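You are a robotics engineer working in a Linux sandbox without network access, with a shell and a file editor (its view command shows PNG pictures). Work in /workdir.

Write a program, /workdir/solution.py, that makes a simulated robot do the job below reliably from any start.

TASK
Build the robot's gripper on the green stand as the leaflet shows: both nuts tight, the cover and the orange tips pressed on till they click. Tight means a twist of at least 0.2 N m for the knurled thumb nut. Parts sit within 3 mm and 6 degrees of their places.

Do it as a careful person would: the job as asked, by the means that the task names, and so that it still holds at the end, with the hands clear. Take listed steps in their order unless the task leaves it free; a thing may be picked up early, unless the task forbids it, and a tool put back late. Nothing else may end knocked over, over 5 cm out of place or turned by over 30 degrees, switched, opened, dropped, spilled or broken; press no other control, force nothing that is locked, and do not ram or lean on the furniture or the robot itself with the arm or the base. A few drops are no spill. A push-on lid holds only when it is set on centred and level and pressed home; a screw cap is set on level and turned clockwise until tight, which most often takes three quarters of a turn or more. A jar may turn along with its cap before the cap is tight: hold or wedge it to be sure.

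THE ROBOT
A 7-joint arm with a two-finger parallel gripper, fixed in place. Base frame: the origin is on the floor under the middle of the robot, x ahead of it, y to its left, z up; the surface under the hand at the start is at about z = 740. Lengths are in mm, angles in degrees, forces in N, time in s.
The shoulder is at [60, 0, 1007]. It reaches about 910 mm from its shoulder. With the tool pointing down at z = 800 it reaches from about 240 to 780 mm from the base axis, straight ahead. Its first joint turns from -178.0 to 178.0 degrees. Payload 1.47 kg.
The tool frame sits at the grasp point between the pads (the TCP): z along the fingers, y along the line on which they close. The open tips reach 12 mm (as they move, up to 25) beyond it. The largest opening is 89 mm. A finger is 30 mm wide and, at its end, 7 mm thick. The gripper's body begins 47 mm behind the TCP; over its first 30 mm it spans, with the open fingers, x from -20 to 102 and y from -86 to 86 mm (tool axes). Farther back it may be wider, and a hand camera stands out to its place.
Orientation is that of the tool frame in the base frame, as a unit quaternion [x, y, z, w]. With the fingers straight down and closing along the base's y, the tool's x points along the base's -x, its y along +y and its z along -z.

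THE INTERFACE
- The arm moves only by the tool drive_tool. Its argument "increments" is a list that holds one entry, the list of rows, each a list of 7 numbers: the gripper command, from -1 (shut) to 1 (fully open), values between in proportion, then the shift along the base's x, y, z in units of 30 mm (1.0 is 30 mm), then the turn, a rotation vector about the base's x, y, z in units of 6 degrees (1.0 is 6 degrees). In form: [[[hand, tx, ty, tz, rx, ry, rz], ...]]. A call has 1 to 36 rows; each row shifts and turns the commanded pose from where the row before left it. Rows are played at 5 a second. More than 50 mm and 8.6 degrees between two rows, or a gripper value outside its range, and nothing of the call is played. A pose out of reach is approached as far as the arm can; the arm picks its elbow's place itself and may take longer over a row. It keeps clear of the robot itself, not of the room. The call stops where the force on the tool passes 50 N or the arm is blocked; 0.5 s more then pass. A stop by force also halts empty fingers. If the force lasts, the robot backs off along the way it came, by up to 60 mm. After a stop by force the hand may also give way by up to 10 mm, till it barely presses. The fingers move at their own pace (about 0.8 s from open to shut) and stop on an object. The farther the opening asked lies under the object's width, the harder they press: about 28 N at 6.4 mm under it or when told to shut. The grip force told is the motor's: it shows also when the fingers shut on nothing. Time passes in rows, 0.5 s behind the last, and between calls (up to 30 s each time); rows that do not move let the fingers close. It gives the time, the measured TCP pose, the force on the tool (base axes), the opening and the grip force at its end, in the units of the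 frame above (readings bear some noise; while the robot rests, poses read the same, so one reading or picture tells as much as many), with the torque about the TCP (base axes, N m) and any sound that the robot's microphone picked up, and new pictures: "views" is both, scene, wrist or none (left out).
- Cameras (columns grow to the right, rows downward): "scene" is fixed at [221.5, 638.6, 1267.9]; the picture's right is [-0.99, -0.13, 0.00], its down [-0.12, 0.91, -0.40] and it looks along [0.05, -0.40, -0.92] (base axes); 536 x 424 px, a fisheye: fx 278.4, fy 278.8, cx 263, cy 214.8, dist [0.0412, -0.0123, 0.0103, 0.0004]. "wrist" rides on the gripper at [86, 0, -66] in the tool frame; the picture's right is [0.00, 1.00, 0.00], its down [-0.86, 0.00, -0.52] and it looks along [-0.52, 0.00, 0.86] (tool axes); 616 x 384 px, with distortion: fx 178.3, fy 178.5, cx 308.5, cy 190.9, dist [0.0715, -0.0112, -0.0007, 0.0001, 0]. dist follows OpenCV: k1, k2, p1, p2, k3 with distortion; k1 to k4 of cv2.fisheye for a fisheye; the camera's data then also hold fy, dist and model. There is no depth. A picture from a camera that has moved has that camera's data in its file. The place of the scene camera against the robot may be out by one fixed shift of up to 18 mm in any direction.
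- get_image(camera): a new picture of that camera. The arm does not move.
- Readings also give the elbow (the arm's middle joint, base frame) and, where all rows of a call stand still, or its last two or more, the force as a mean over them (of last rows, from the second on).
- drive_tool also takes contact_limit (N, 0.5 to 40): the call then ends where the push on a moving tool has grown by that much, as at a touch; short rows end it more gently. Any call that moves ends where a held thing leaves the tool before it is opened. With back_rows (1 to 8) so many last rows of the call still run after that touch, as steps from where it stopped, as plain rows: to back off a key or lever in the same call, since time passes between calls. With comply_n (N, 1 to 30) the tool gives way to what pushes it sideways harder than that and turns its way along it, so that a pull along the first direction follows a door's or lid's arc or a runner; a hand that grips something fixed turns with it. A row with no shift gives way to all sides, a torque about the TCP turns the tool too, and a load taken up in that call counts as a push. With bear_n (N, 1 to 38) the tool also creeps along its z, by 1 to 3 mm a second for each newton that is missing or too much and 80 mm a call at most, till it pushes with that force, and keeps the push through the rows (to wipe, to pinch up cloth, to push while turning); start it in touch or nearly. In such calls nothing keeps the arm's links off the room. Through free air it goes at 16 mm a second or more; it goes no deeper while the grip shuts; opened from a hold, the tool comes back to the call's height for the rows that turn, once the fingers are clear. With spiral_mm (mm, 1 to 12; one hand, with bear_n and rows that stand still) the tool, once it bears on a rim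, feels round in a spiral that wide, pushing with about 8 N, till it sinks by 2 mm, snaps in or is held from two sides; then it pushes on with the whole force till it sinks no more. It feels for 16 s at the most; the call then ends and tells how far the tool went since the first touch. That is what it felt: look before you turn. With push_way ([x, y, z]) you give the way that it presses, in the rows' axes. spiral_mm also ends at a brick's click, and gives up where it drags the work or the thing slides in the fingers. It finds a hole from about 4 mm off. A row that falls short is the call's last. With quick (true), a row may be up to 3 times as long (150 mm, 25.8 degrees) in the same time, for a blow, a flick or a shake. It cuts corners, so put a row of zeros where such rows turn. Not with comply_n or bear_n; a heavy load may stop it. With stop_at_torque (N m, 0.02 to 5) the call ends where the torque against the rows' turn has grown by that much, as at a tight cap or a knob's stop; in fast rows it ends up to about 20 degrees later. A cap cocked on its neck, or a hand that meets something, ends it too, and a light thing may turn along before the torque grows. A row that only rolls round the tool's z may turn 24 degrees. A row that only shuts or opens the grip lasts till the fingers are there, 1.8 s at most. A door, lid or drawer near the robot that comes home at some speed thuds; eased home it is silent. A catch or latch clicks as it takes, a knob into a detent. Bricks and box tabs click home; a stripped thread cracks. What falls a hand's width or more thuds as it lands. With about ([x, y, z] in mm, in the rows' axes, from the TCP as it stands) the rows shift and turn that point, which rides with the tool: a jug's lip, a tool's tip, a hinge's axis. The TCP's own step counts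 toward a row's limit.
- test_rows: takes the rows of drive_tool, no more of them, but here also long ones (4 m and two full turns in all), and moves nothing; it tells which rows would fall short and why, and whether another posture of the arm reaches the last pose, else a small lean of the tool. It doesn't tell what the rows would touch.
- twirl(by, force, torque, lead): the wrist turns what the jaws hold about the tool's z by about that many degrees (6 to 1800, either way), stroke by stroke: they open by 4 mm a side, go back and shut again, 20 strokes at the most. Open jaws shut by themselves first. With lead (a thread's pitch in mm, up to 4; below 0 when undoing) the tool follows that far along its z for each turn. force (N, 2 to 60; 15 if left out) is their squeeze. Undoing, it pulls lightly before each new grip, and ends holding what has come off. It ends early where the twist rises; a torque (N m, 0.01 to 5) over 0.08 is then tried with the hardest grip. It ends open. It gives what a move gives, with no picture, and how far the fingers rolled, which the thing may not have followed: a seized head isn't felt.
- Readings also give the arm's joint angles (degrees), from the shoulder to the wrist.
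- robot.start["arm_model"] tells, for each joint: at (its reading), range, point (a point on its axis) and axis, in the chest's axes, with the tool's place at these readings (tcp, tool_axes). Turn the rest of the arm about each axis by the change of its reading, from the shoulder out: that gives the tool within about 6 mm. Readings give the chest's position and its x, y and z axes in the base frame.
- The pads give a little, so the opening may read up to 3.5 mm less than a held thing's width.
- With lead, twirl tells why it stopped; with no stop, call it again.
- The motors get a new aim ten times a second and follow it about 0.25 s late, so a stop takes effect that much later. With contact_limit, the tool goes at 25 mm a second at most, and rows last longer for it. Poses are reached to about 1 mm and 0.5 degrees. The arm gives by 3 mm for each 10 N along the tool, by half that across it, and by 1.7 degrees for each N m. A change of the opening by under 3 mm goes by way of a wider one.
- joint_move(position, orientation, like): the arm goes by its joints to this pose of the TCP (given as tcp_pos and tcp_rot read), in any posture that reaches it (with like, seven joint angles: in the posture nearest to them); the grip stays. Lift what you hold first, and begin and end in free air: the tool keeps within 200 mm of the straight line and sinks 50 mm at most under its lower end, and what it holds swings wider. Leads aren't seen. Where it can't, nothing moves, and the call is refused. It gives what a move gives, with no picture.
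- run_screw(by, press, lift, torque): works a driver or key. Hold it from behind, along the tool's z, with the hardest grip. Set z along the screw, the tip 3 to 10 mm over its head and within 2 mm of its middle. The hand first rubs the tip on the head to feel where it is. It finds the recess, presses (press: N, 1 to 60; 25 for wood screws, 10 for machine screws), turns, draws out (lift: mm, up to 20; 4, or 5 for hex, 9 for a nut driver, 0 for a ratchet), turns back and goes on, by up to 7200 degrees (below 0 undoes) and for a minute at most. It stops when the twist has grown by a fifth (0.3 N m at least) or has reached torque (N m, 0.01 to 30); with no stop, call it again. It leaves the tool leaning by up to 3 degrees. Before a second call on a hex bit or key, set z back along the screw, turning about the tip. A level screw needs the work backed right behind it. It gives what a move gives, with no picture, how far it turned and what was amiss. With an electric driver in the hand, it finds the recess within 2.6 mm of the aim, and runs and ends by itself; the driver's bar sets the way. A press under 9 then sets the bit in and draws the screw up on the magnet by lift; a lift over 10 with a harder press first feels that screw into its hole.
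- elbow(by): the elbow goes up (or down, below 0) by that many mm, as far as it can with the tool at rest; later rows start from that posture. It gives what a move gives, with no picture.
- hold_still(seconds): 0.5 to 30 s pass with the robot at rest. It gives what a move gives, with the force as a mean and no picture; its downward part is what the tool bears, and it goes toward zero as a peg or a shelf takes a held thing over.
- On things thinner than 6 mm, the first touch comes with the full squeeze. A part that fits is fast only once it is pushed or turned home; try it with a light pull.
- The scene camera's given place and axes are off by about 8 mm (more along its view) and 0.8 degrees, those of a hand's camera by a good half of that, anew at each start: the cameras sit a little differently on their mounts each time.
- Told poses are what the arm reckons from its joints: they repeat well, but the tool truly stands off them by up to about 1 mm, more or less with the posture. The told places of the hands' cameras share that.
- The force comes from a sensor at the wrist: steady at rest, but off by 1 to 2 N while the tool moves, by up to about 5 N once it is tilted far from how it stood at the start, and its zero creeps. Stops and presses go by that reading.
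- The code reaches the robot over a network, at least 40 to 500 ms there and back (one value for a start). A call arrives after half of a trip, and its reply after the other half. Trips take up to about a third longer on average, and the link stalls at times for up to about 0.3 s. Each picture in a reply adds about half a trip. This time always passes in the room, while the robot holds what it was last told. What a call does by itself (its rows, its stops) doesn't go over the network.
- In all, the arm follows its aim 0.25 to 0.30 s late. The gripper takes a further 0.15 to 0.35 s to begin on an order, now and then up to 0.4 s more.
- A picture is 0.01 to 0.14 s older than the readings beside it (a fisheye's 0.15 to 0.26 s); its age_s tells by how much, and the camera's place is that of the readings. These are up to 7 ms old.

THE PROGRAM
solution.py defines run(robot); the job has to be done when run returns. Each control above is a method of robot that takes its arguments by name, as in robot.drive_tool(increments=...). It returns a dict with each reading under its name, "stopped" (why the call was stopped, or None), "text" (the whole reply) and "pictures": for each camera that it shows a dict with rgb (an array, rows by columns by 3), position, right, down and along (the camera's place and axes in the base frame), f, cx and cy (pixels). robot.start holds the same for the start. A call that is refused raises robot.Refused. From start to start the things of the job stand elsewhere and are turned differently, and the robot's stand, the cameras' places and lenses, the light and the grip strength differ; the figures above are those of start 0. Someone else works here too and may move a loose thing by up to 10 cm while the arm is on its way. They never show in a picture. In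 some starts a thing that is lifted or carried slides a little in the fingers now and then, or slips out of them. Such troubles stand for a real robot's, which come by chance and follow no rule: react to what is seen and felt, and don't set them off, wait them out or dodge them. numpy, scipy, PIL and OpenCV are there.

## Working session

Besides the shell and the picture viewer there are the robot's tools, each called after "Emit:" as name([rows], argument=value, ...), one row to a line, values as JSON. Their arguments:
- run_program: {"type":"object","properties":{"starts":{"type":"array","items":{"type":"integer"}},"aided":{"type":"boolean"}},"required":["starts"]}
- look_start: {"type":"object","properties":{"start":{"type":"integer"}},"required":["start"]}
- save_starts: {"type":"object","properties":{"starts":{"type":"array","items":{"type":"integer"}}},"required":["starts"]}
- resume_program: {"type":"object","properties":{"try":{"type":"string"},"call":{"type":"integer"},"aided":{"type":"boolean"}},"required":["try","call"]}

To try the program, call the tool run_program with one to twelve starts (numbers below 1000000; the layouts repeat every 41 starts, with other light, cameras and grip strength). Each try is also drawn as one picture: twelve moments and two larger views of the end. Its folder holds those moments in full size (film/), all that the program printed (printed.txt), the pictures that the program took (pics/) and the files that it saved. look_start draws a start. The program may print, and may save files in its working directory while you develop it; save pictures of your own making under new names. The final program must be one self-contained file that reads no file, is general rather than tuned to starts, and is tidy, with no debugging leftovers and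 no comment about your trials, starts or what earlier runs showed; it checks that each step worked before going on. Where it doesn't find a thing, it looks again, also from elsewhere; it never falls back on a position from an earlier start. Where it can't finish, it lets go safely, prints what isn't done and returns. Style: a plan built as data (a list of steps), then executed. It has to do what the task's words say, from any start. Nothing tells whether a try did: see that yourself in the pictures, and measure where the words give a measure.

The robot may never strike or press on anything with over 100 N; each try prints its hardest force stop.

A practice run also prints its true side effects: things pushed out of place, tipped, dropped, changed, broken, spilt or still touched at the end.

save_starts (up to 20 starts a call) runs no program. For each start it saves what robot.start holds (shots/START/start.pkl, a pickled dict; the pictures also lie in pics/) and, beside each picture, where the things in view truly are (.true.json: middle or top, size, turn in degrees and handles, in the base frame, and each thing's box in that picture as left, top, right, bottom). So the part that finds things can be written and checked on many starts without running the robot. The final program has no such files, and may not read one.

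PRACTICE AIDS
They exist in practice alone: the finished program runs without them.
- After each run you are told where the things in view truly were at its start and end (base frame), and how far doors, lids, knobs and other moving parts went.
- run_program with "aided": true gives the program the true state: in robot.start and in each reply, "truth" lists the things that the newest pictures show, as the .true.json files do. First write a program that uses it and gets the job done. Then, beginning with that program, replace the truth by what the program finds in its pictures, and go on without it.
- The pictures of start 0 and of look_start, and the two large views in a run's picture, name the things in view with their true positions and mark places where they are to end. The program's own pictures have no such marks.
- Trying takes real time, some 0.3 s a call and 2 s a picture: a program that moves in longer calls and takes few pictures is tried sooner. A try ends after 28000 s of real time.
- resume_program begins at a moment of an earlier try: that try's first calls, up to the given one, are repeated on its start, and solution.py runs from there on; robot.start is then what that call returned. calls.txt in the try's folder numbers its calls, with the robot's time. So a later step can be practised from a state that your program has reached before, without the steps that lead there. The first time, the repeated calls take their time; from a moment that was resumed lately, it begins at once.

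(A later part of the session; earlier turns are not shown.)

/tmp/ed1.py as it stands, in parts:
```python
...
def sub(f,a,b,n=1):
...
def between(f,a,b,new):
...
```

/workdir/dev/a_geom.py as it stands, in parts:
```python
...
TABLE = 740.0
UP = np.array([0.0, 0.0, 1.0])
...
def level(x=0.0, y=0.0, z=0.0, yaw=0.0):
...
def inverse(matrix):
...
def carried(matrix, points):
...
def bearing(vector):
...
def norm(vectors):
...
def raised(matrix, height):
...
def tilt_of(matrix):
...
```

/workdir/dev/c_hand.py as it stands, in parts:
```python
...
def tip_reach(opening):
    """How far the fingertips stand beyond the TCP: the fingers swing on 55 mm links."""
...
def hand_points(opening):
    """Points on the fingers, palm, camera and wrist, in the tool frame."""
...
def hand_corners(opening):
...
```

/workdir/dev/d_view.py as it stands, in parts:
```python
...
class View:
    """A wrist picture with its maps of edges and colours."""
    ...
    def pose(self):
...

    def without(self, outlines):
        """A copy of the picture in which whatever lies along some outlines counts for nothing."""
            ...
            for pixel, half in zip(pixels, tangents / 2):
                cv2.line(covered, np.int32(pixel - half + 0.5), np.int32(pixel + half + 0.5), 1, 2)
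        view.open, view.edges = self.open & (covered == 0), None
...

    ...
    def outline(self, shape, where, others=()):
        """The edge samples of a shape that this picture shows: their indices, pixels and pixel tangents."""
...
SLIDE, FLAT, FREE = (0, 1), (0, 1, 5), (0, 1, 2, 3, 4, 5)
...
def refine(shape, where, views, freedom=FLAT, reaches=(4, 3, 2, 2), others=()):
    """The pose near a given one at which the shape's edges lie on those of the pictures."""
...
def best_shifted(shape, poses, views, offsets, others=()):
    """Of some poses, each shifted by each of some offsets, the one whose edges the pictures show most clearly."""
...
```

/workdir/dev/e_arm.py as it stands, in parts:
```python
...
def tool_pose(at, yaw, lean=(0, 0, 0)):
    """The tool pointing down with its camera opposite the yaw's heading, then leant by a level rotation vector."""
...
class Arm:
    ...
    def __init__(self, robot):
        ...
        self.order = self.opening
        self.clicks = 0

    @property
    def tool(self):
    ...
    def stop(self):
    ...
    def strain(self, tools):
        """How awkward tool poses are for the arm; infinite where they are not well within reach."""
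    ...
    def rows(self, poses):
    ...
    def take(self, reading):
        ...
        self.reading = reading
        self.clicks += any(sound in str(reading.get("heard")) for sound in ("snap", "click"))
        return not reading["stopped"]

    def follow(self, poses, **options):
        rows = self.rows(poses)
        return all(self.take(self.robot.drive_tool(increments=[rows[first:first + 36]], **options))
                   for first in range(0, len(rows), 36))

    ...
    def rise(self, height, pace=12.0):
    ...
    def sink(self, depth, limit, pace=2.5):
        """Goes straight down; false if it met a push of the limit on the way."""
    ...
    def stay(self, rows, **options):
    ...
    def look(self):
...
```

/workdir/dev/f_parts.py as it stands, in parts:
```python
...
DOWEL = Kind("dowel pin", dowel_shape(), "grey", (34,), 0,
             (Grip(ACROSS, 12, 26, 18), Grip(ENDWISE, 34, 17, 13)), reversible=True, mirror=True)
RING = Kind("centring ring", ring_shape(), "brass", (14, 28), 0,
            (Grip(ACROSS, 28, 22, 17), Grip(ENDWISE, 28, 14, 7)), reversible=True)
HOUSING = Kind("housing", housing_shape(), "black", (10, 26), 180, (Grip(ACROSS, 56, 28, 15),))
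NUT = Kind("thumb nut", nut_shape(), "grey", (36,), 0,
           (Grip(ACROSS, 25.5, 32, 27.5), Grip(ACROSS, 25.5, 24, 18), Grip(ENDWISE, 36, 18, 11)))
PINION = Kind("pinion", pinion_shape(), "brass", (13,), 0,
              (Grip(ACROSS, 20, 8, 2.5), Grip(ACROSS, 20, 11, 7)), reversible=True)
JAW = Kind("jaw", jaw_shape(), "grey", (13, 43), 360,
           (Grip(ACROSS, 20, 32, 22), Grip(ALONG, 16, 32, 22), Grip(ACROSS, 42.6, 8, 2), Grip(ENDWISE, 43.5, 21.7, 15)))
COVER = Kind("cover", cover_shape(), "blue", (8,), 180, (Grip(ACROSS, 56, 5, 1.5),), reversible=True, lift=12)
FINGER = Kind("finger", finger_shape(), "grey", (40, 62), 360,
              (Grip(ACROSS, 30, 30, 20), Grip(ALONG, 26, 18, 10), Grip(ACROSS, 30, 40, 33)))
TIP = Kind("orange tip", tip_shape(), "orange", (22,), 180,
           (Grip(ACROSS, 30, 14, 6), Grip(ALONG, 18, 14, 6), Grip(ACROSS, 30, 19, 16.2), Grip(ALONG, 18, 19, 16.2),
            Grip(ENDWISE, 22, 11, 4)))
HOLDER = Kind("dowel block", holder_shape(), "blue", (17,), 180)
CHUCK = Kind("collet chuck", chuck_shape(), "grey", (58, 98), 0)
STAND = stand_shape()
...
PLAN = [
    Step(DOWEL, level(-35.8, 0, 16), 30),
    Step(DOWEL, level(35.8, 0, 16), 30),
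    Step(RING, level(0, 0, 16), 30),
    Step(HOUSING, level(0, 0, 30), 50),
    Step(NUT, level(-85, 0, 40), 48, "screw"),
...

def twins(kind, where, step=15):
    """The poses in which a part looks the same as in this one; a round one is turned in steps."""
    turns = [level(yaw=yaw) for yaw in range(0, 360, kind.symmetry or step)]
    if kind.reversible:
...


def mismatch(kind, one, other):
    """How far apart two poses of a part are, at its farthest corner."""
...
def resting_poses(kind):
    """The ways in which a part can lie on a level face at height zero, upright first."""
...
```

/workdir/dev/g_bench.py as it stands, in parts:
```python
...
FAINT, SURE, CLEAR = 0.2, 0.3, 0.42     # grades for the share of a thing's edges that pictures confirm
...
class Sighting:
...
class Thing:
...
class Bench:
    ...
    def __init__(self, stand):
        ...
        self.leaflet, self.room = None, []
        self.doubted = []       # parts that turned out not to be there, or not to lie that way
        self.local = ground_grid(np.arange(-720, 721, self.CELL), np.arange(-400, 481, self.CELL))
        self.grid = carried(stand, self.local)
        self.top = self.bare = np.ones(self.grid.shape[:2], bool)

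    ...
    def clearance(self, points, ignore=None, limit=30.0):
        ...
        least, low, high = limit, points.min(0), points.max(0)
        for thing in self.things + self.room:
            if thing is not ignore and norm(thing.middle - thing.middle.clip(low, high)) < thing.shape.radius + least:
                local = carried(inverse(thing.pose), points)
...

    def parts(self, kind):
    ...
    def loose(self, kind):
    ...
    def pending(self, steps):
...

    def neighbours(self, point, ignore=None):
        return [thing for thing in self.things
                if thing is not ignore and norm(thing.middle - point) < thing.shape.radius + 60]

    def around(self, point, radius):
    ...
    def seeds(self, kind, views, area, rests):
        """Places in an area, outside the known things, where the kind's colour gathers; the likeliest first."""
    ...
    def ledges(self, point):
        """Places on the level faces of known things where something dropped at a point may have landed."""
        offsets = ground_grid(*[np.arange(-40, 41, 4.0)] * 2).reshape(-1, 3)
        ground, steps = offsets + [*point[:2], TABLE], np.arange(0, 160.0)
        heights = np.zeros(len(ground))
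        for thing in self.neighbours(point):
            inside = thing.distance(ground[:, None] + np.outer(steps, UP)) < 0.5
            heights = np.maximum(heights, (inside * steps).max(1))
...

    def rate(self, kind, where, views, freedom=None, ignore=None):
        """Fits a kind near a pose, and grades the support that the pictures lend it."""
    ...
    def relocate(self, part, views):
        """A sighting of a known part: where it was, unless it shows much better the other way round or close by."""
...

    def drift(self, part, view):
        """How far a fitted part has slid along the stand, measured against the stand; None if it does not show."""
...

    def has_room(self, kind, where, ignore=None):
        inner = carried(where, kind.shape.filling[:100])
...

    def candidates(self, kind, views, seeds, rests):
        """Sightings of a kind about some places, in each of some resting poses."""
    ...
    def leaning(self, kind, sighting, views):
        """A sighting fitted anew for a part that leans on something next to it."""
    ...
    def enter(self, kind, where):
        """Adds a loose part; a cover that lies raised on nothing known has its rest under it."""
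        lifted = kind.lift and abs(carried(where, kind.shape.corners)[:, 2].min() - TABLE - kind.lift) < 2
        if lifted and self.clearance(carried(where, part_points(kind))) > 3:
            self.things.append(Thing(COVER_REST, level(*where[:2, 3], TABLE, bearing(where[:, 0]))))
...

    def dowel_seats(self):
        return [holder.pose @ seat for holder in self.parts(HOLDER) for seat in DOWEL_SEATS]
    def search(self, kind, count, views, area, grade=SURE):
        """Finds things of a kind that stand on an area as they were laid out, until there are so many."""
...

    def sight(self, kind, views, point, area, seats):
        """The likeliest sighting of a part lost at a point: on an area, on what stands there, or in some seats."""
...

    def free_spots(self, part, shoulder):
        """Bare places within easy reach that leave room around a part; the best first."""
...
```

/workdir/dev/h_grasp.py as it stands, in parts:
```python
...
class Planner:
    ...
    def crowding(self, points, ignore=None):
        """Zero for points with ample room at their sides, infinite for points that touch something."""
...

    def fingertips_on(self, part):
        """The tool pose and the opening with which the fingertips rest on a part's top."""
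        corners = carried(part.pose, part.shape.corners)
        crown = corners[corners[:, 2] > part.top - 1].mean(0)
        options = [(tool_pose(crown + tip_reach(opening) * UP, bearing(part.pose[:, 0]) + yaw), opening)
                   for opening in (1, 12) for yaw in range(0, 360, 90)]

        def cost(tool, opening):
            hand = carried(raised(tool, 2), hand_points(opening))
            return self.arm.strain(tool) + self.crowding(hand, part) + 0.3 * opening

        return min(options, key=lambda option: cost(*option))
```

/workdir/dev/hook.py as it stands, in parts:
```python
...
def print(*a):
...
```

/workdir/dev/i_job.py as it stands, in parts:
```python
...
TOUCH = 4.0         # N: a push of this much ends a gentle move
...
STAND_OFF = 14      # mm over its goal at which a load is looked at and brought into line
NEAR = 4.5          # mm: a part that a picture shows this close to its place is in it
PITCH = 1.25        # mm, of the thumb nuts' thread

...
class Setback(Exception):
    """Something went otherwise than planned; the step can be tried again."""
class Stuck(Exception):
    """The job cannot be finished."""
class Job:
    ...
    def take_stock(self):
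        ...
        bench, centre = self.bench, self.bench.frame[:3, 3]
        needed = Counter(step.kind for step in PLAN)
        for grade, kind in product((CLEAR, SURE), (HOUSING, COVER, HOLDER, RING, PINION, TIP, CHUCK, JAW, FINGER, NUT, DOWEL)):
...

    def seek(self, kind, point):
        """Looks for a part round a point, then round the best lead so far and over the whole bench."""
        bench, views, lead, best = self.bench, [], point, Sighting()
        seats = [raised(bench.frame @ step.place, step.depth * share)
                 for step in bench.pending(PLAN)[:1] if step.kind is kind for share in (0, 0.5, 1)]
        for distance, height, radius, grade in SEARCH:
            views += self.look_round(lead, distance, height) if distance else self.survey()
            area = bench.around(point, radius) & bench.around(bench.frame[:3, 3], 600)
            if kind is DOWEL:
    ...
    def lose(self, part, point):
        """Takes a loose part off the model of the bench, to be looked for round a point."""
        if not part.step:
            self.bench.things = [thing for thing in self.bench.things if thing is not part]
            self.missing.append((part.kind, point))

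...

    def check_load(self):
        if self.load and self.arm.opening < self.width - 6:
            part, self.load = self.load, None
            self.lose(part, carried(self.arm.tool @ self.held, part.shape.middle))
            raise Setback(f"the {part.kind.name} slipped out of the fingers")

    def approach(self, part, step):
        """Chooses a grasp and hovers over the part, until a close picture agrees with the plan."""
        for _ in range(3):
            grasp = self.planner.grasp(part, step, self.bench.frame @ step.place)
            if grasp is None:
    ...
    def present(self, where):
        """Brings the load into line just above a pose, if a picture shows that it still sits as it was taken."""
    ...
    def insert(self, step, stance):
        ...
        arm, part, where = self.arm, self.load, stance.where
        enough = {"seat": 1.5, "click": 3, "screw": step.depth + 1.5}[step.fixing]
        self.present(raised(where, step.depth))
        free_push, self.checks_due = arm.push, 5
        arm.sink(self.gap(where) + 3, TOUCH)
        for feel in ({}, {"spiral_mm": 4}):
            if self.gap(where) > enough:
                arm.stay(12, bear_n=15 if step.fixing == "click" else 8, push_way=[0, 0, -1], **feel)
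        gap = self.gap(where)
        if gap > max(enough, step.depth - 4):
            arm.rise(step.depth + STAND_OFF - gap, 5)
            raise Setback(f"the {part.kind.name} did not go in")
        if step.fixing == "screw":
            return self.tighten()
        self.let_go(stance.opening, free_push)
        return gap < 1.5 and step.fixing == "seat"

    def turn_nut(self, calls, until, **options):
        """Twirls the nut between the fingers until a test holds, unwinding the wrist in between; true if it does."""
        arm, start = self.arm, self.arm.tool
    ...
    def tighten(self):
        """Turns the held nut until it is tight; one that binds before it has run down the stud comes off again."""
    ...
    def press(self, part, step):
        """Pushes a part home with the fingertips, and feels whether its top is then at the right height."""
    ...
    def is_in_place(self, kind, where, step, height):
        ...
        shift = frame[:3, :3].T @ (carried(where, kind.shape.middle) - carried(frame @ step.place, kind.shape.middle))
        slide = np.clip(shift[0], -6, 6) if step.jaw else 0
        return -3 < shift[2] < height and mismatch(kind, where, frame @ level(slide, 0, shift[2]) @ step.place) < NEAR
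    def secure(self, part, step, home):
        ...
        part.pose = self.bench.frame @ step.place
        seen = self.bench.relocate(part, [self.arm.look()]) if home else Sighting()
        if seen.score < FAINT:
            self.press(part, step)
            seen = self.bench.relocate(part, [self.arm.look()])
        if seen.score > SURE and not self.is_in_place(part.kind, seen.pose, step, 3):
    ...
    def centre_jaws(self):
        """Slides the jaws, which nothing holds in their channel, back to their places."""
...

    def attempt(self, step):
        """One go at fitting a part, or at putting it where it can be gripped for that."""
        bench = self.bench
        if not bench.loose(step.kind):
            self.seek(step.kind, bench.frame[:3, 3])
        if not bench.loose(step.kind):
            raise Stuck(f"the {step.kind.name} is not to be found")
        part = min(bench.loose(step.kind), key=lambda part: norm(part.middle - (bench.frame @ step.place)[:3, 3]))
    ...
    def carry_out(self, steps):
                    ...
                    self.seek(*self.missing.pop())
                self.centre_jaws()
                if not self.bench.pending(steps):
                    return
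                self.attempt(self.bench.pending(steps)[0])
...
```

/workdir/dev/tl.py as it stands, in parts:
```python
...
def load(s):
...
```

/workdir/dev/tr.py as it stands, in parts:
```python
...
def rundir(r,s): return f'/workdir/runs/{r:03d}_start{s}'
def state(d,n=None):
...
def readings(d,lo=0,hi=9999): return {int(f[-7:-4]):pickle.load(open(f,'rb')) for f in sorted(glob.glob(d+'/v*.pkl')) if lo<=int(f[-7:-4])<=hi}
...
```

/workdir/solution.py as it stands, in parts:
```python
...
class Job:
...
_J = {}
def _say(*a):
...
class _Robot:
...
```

```bash
cd /workdir/dev; mkdir -p ../bak/v20; cp *.py ../bak/v20/; cat c_hand.py; cat > /tmp/e21.py <<'E'
exec(open('/tmp/ed1.py').read())
# arm: where a move began, pops
sub('e_arm.py','''        self.clicks = 0

''','''        self.origin = self.tool     # where the last move began
        self.clicks = self.pops = 0

''')
sub('e_arm.py','''        self.clicks += any(sound in str(reading.get("heard")) for sound in ("snap", "click"))
''','''        heard = str(reading.get("heard"))
        self.clicks += "snap" in heard or "click" in heard
        self.pops += "pop" in heard
''')
sub('e_arm.py','''        rows = self.rows(poses)
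        return all(''','''        rows, self.origin = self.rows(poses), self.tool
        return all(''')
# view
sub('d_view.py','def without(self, outlines):','def without(self, outlines, width):')
sub('d_view.py','np.int32(pixel + half + 0.5), 1, 2)','np.int32(pixel + half + 0.5), 1, width)')
# bench
sub('g_bench.py','''        self.doubted = []       # parts that turned out not to be there, or not to lie that way
''','''        self.doubted = []       # parts that turned out not to be there, or not to lie that way
        self.unsure = []        # parts that may still stand high up where they were last known to be
        self.backdrop = []      # the first pictures, with all known things blanked out
''')
sub('g_bench.py','for thing in self.things + self.room:\n            if thing is not ignore','for thing in self.things + self.unsure + self.room:\n            if thing is not ignore')
sub('g_bench.py','np.arange(-40, 41, 4.0)','np.arange(-60, 61, 4.0)')
sub('g_bench.py','''        for thing in self.neighbours(point):
            inside''','''        for thing in self.neighbours(point * [1, 1, 0] + TABLE * UP, reach=100):
            inside''')
sub('g_bench.py','''    def neighbours(self, point, ignore=None):
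        return [thing for thing in self.things
                if thing is not ignore and norm(thing.middle - point) < thing.shape.radius + 60]
''','''    def neighbours(self, point, ignore=None, reach=60):
        return [thing for thing in self.things
                if thing is not ignore and norm(thing.middle - point) < thing.shape.radius + reach]
''')
between('g_bench.py','    def drift(self','    def has_room','''    def slid(self, part, where, view):
        """A pose of a part on a jaw, moved along the stand to where a picture shows the part best."""
        shifts = np.outer(np.arange(-10, 10.1, 0.5), self.frame[:3, 0])
        return best_shifted(part.shape, [where], [view], shifts, self.neighbours(part.middle, part))

    def drift(self, part, view):
        """How far a fitted part has slid along the stand, measured against the stand; None if it does not show."""
        where = refine(STAND, self.frame, [view], others=self.things[1:]) @ part.step.place
        seen = self.rate(part.kind, self.slid(part, where, view), [view], SLIDE, part)
        return (seen.pose - where)[:3, 3] @ self.frame[:3, 0] if seen.score > FAINT else None

    def inspect(self, part, step, view):
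        """A sighting of a part that should be in a step's place."""
        part.pose = self.frame @ step.place
        if step.jaw:
            part.pose = self.slid(part, part.pose, view)
        seen = self.relocate(part, [view])
        part.pose = self.frame @ step.place
        return seen

''')
sub('g_bench.py','''        """Adds a loose part; a cover that lies raised on nothing known has its rest under it."""
''','''        """Adds a loose part; a cover that lies raised on nothing known has its rest under it."""
        self.unsure = [part for part in self.unsure if part.kind is not kind]
''')
sub('g_bench.py','''    def dowel_seats(self):''','''    def forget(self, part):
        self.things = [thing for thing in self.things if thing is not part]
        if part.top > TABLE + 65:
            self.unsure.append(part)

    def dowel_seats(self):''')
between('g_bench.py','    def sight(self','    def free_spots','''    def blanked(self, views, width):
        """Copies of pictures in which the edges of the known things count for nothing."""
        return [view.without((view.outline(thing.shape, thing.pose, self.neighbours(thing.middle, thing))
                              for thing in self.things), width) for view in views]

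    def novel(self, kind, sighting):
        """A sighting marked down for whatever of it the first pictures showed at that place already."""
        if not self.backdrop or sighting.score < FAINT:
            return sighting
        return replace(sighting, score=sighting.score - self.rate(kind, sighting.pose, self.backdrop).score / 2)

    def doubts(self, kind, where):
        return sum(part.kind is kind and mismatch(kind, part.pose, where) < 5 for part in self.doubted)

    def sight(self, kind, views, point, area, seats):
        """The likeliest sighting of a part lost at a point: on an area, on what stands there, or in some seats."""
        views = self.blanked(views, 2)
        rests = resting_poses(kind) + [level(z=kind.lift)] * (kind.lift > 0)
        seated = [self.rate(kind, seat, views) for seat in seats]
        rated = self.candidates(kind, views, self.seeds(kind, views, area, rests), rests)
        if not any(each.score > 1.25 * CLEAR and self.has_room(kind, each.pose) for each in rated):
            rated += self.candidates(kind, views, self.ledges(point), resting_poses(kind))
        rated += [self.leaning(kind, each, views) for each in sorted(rated, key=lambda each: -each.score)[:4]]
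        rated = seated + [self.novel(kind, each) for each in rated if self.has_room(kind, each.pose)]
        rated = [replace(each, score=each.score * 0.7 ** self.doubts(kind, each.pose)) for each in rated]
        best = max(rated, key=lambda each: each.score, default=Sighting())
        rivals = [each for each in rated if each.score > 0.8 * best.score
                  and norm(carried(each.pose, kind.shape.middle) - carried(best.pose, kind.shape.middle)) < 10]
        return max(rivals, key=lambda each: each.merit, default=best)

''')
sub('f_parts.py','''

def twins(''','''NEEDED = Counter(step.kind for step in PLAN)


def twins(''')
# planner
between('h_grasp.py','    def fingertips_on',None,'''    def fingertips_on(self, part):
        """The tool pose and the opening with which the fingertips rest on a part's top; leaning only if it must."""
        corners = carried(part.pose, part.shape.corners)
        crown = corners[corners[:, 2] > part.top - 1].mean(0)
        options = []
        for opening, yaw, lean in product((1, 12), range(0, 360, 90), (0, 30, -30)):
            tool = tool_pose(crown, bearing(part.pose[:, 0]) + yaw, part.pose[:3, 0] * lean) @ level(z=-tip_reach(opening))
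            tool = raised(tool, crown[2] - carried(tool, hand_corners(opening))[:, 2].min())
            room = self.crowding(carried(raised(tool, 2), hand_points(opening)), part)
            options.append((self.arm.strain(tool) + room + 0.3 * opening + abs(lean), tool, opening))
        return min(options, key=lambda option: option[0])[1:]
''')
# job
between('i_job.py','        needed = Counter(','    def seek','''        kinds = (HOUSING, COVER, HOLDER, RING, PINION, TIP, CHUCK, JAW, FINGER, NUT, DOWEL)
        for grade, kind in product((CLEAR, SURE), kinds):
            area = bench.around(centre, 700 if kind is CHUCK else WORK_AREA)
            bench.search(kind, NEEDED[kind] or (4 if kind is CHUCK else 1), views, area, grade)
        if all([self.account_for(kind) for kind in NEEDED]):
            bench.backdrop = bench.blanked(views, 7)

    def account_for(self, kind):
        """Looks all over the bench for whichever parts of a kind are not known; true if all are known then."""
        for _ in range(NEEDED[kind] - len(self.bench.parts(kind))):
            self.seek(kind, self.bench.frame[:3, 3])
        return len(self.bench.parts(kind)) == NEEDED[kind]

''')
sub('i_job.py','''        seats = [raised(bench.frame @ step.place, step.depth * share)
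                 for step in bench.pending(PLAN)[:1] if step.kind is kind for share in (0, 0.5, 1)]
''','''        seats = [bench.frame @ level(slide, 0, step.depth * share) @ step.place
                 for step in bench.pending(PLAN)[:1] if step.kind is kind
                 for share, slide in product((0, 0.5, 1), range(-6, 7, 3) if step.jaw else [0])]
''')
sub('i_job.py','bench.around(bench.frame[:3, 3], 600)','bench.around(bench.frame[:3, 3], WORK_AREA)')
sub('i_job.py','''PITCH = 1.25 ''','''WORK_AREA = 520     # mm round the stand, within which parts are looked for
PITCH = 1.25 ''')
sub('i_job.py','''            self.bench.things = [thing for thing in self.bench.things if thing is not part]
''','''            self.bench.forget(part)
''')
between('i_job.py','    def check_load','    def approach','''    def check_load(self):
        """A load that is gone will have fallen a little way back, since the arm takes time to stop."""
        arm = self.arm
        if self.load and arm.opening < self.width - 6:
            part, self.load = self.load, None
            back = (arm.origin - arm.tool)[:3, 3] * [1, 1, 0]
            self.lose(part, carried(arm.tool @ self.held, part.shape.middle) + back * 70 / max(70, norm(back)))
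            raise Setback(f"the {part.kind.name} slipped out of the fingers")

''')
between('i_job.py','        enough = {"seat"','        if step.fixing == "screw":\n            return self.tighten()','''        enough = {"seat": 1.5, "click": 3, "screw": step.depth + 1.5}[step.fixing]
        entered = max(enough, step.depth - 4)
        bearing_down = {"bear_n": 15 if step.fixing == "click" else 8, "push_way": [0, 0, -1]}
        self.present(raised(where, step.depth))
        free_push, self.checks_due = arm.push, 5
        arm.sink(self.gap(where) + 3, TOUCH)
        if self.gap(where) > enough:
            arm.stay(12, **bearing_down)
        if self.gap(where) > enough and arm.push < free_push + 3:
            arm.sink(self.gap(where) + 3, TOUCH)
        # Circling with a part that has already entered would lever its jaw against the cover.
        if self.gap(where) > (entered if step.jaw else enough):
            arm.stay(12, spiral_mm=4, **bearing_down)
        gap = self.gap(where)
        if gap > entered:
            arm.rise(step.depth + STAND_OFF - gap, 5)
            raise Setback(f"the {part.kind.name} did not go in")
''')
sub('i_job.py','np.clip(shift[0], -6, 6)','np.clip(shift[0], -8, 8)')
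sub('i_job.py','''        seen = self.bench.relocate(part, [self.arm.look()]) if home else Sighting()''','''        seen = self.bench.inspect(part, step, self.arm.look()) if home else Sighting()''')
sub('i_job.py','''            self.press(part, step)
            seen = self.bench.relocate(part, [self.arm.look()])''','''            self.press(part, step)
            seen = self.bench.inspect(part, step, self.arm.look())''')
sub('i_job.py','''        if not bench.loose(step.kind):
            self.seek(step.kind, bench.frame[:3, 3])
        if not bench.loose(step.kind):
            raise Stuck(f"the {step.kind.name} is not to be found")''','''        if not self.account_for(step.kind):
            raise Stuck(f"a {step.kind.name} is not to be found")''')
sub('i_job.py','''    def attempt(self, step):''','''    def heed_pops(self):
        """A pop means that a part which had clicked has come loose, so all of them have to be pressed again."""
        if self.arm.pops:
            self.arm.pops = self.arm.clicks = 0
            for thing in self.bench.things:
                if thing.step and thing.step.fixing == "click":
                    thing.step = None

    def attempt(self, step):''')
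sub('i_job.py','''                self.centre_jaws()
                if not''','''                self.centre_jaws()
                self.heed_pops()
                if not''')
E
python /tmp/e21.py && cat > t_124.py <<'E'
from t_show import *
d=rundir(20,124); n0=47; b0,cam,z=state(d); V0=[View(r,cam) for r in readings(d,6,n0).values()]; back=b0.blanked(V0,7)
b,cam,z=state(d,87); b.backdrop=back
V=[View(q,cam) for q in readings(d,88,101).values()]
for pt in ((-277,16,57),(-207,14,57)):
    p=carried(b.frame,np.array(pt,float)); t=time.time(); print(len(b.ledges(p)))
    o=b.sight(DOWEL,V,p,b.around(p,170),b.dowel_seats())
    print('%.2f'%o.score,carried(inverse(b.frame)@o.pose,DOWEL.shape.middle).round(1),round(tilt_of(o.pose)),'%.0fs'%(time.time()-t))
d=rundir(20,120); b,cam,z=state(d,344); r=readings(d,354,354)[354]; v=View(r,cam)
part=Thing(FINGER.shape,b.frame@PLAN[10].place,FINGER); b.things.append(part)
o=b.inspect(part,PLAN[10],v); q=inverse(b.frame)@o.pose; print('120',o.score,q[:3,3],bearing(q[:,0]))
E
OMP_NUM_THREADS=1 python t_124.py
```

```text
from b_shapes import *
# ---------------------------------------------------------------- the hand

WRIST_CAMERA = np.array([86.0, 0.0, -66.0])


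def tip_reach(opening):
    """How far the fingertips stand beyond the TCP: the fingers swing on 55 mm links."""
    return np.sqrt(55 ** 2 - (opening / 2 - 9) ** 2) - 30.04


def finger_solids(opening):
    """Convex hulls of the pads and their linkages, in the tool frame."""
    end, inner = tip_reach(opening), opening / 2
    levels = [(0, 15, 0, 7), (33, 16, 0, 14), (48, 19, 0, 28), (70, 20, -2, 42)]
    solids = []
    for side in (-1, 1):
        rings = [at_height(span(-x, x, side * (inner + near), side * (inner + far)), end - back)
                 for back, x, near, far in levels]
        solids += [np.vstack(pair) for pair in zip(rings, rings[1:])]
        solids.append(np.vstack([rings[-1], at_height(span(-20, 20, 0, side * 50), -95)]))
    return solids


@lru_cache(maxsize=None)
def hand_points(opening):
    """Points on the fingers, palm, camera and wrist, in the tool frame."""
    body = Shape().solid(span(-20, 38, -52, 52), -77, -47).solid(oblong(76, 104), -150, -77)
    body.solid(span(38, 102, -45, 45), -110, -47).solid(disc(46, corners=12), -300, -150)
    return np.vstack([skin(finger_solids(opening), 6), skin(body.solids, 13)])


@lru_cache(maxsize=None)
def hand_corners(opening):
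    return hand_points(opening)[ConvexHull(hand_points(opening)).vertices]
8
0.51 [-281.2   17.7   34. ] 0 5s
9
0.50 [-281.2   17.7   34. ] 0 5s
120 0.6808063092402604 [-31.05455773  -0.51458901  81.5       ] -0.6702445405435026
```

```bash
cd /workdir/dev; cat build.py; cat > fault.py <<'E'
_present, _carry, _call0 = Job.present, Job.carry_out, _Robot.__getattr__
def _plan(j):
    if 'drops' not in _J:
        rng = np.random.default_rng(int(j.robot.start['pictures']['wrist']['rgb'].sum()))
        _J['drops'] = {int(i): float(rng.uniform(0.1, 0.75)) for i in rng.choice(14, 3, replace=False)}
        _J['pop'] = int(rng.integers(11, 19))
        _say('## faults', _J['drops'], _J['pop'])
def _carry_out(j, steps):
    _plan(j); _J['step'] = len(steps) - 1
    _carry(j, steps)
    if len(steps) == _J['pop']:
        _say('## FAKE POP'); j.arm.pops = 1; _carry(j, steps)
def _present2(j, where):
    if where[2, 3] > TABLE + 25 and _J['step'] in _J['drops']:
        _J['drop'] = _J['drops'].pop(_J['step'])
    try: return _present(j, where)
    finally: _J.pop('drop', None)
def _getattr(s, name):
    call = _call0(s, name)
    def faulty(**k):
        if name == 'drive_tool' and 'drop' in _J and len(k) == 1 and len(k['increments'][0]) >= 6:
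            rows = k['increments'][0]; n = max(0, int(_J.pop('drop') * len(rows)) - 2); g = (_J['job'].width + 9) / 44.5 - 1
            _say('## FORCED DROP', _J['job'].load.kind.name, n, len(rows))
            call(increments=[rows[:n] + [[g] + r[1:] for r in rows[n:n + 6]]])
            origin = _J['job'].arm.origin
            call(increments=[[[g, 0, 0, 1, 0, 0, 0]] * 2])
            return dict(call(increments=[[[-1, 0, 0, 0, 0, 0, 0]]]), stopped='the held thing left the tool')
        return call(**k)
    return faulty
Job.present, Job.carry_out, _Robot.__getattr__ = _present2, _carry_out, _getattr
E
python build.py dev; cat fault.py >> ../solution.py; cd ..; python -c "import solution"; rm -f log.txt
```

```text
import glob,re,sys
parts=[re.sub(r'^from [a-z]_\w+ import \*\n','\n\n',open(f).read()) for f in sorted(glob.glob('/workdir/dev/[a-i]_*.py'))]
s=''.join(parts)
if 'dev' in sys.argv: s+='\n\n'+open('/workdir/dev/hook.py').read()
open('/workdir/solution.py','w').write(s)
```

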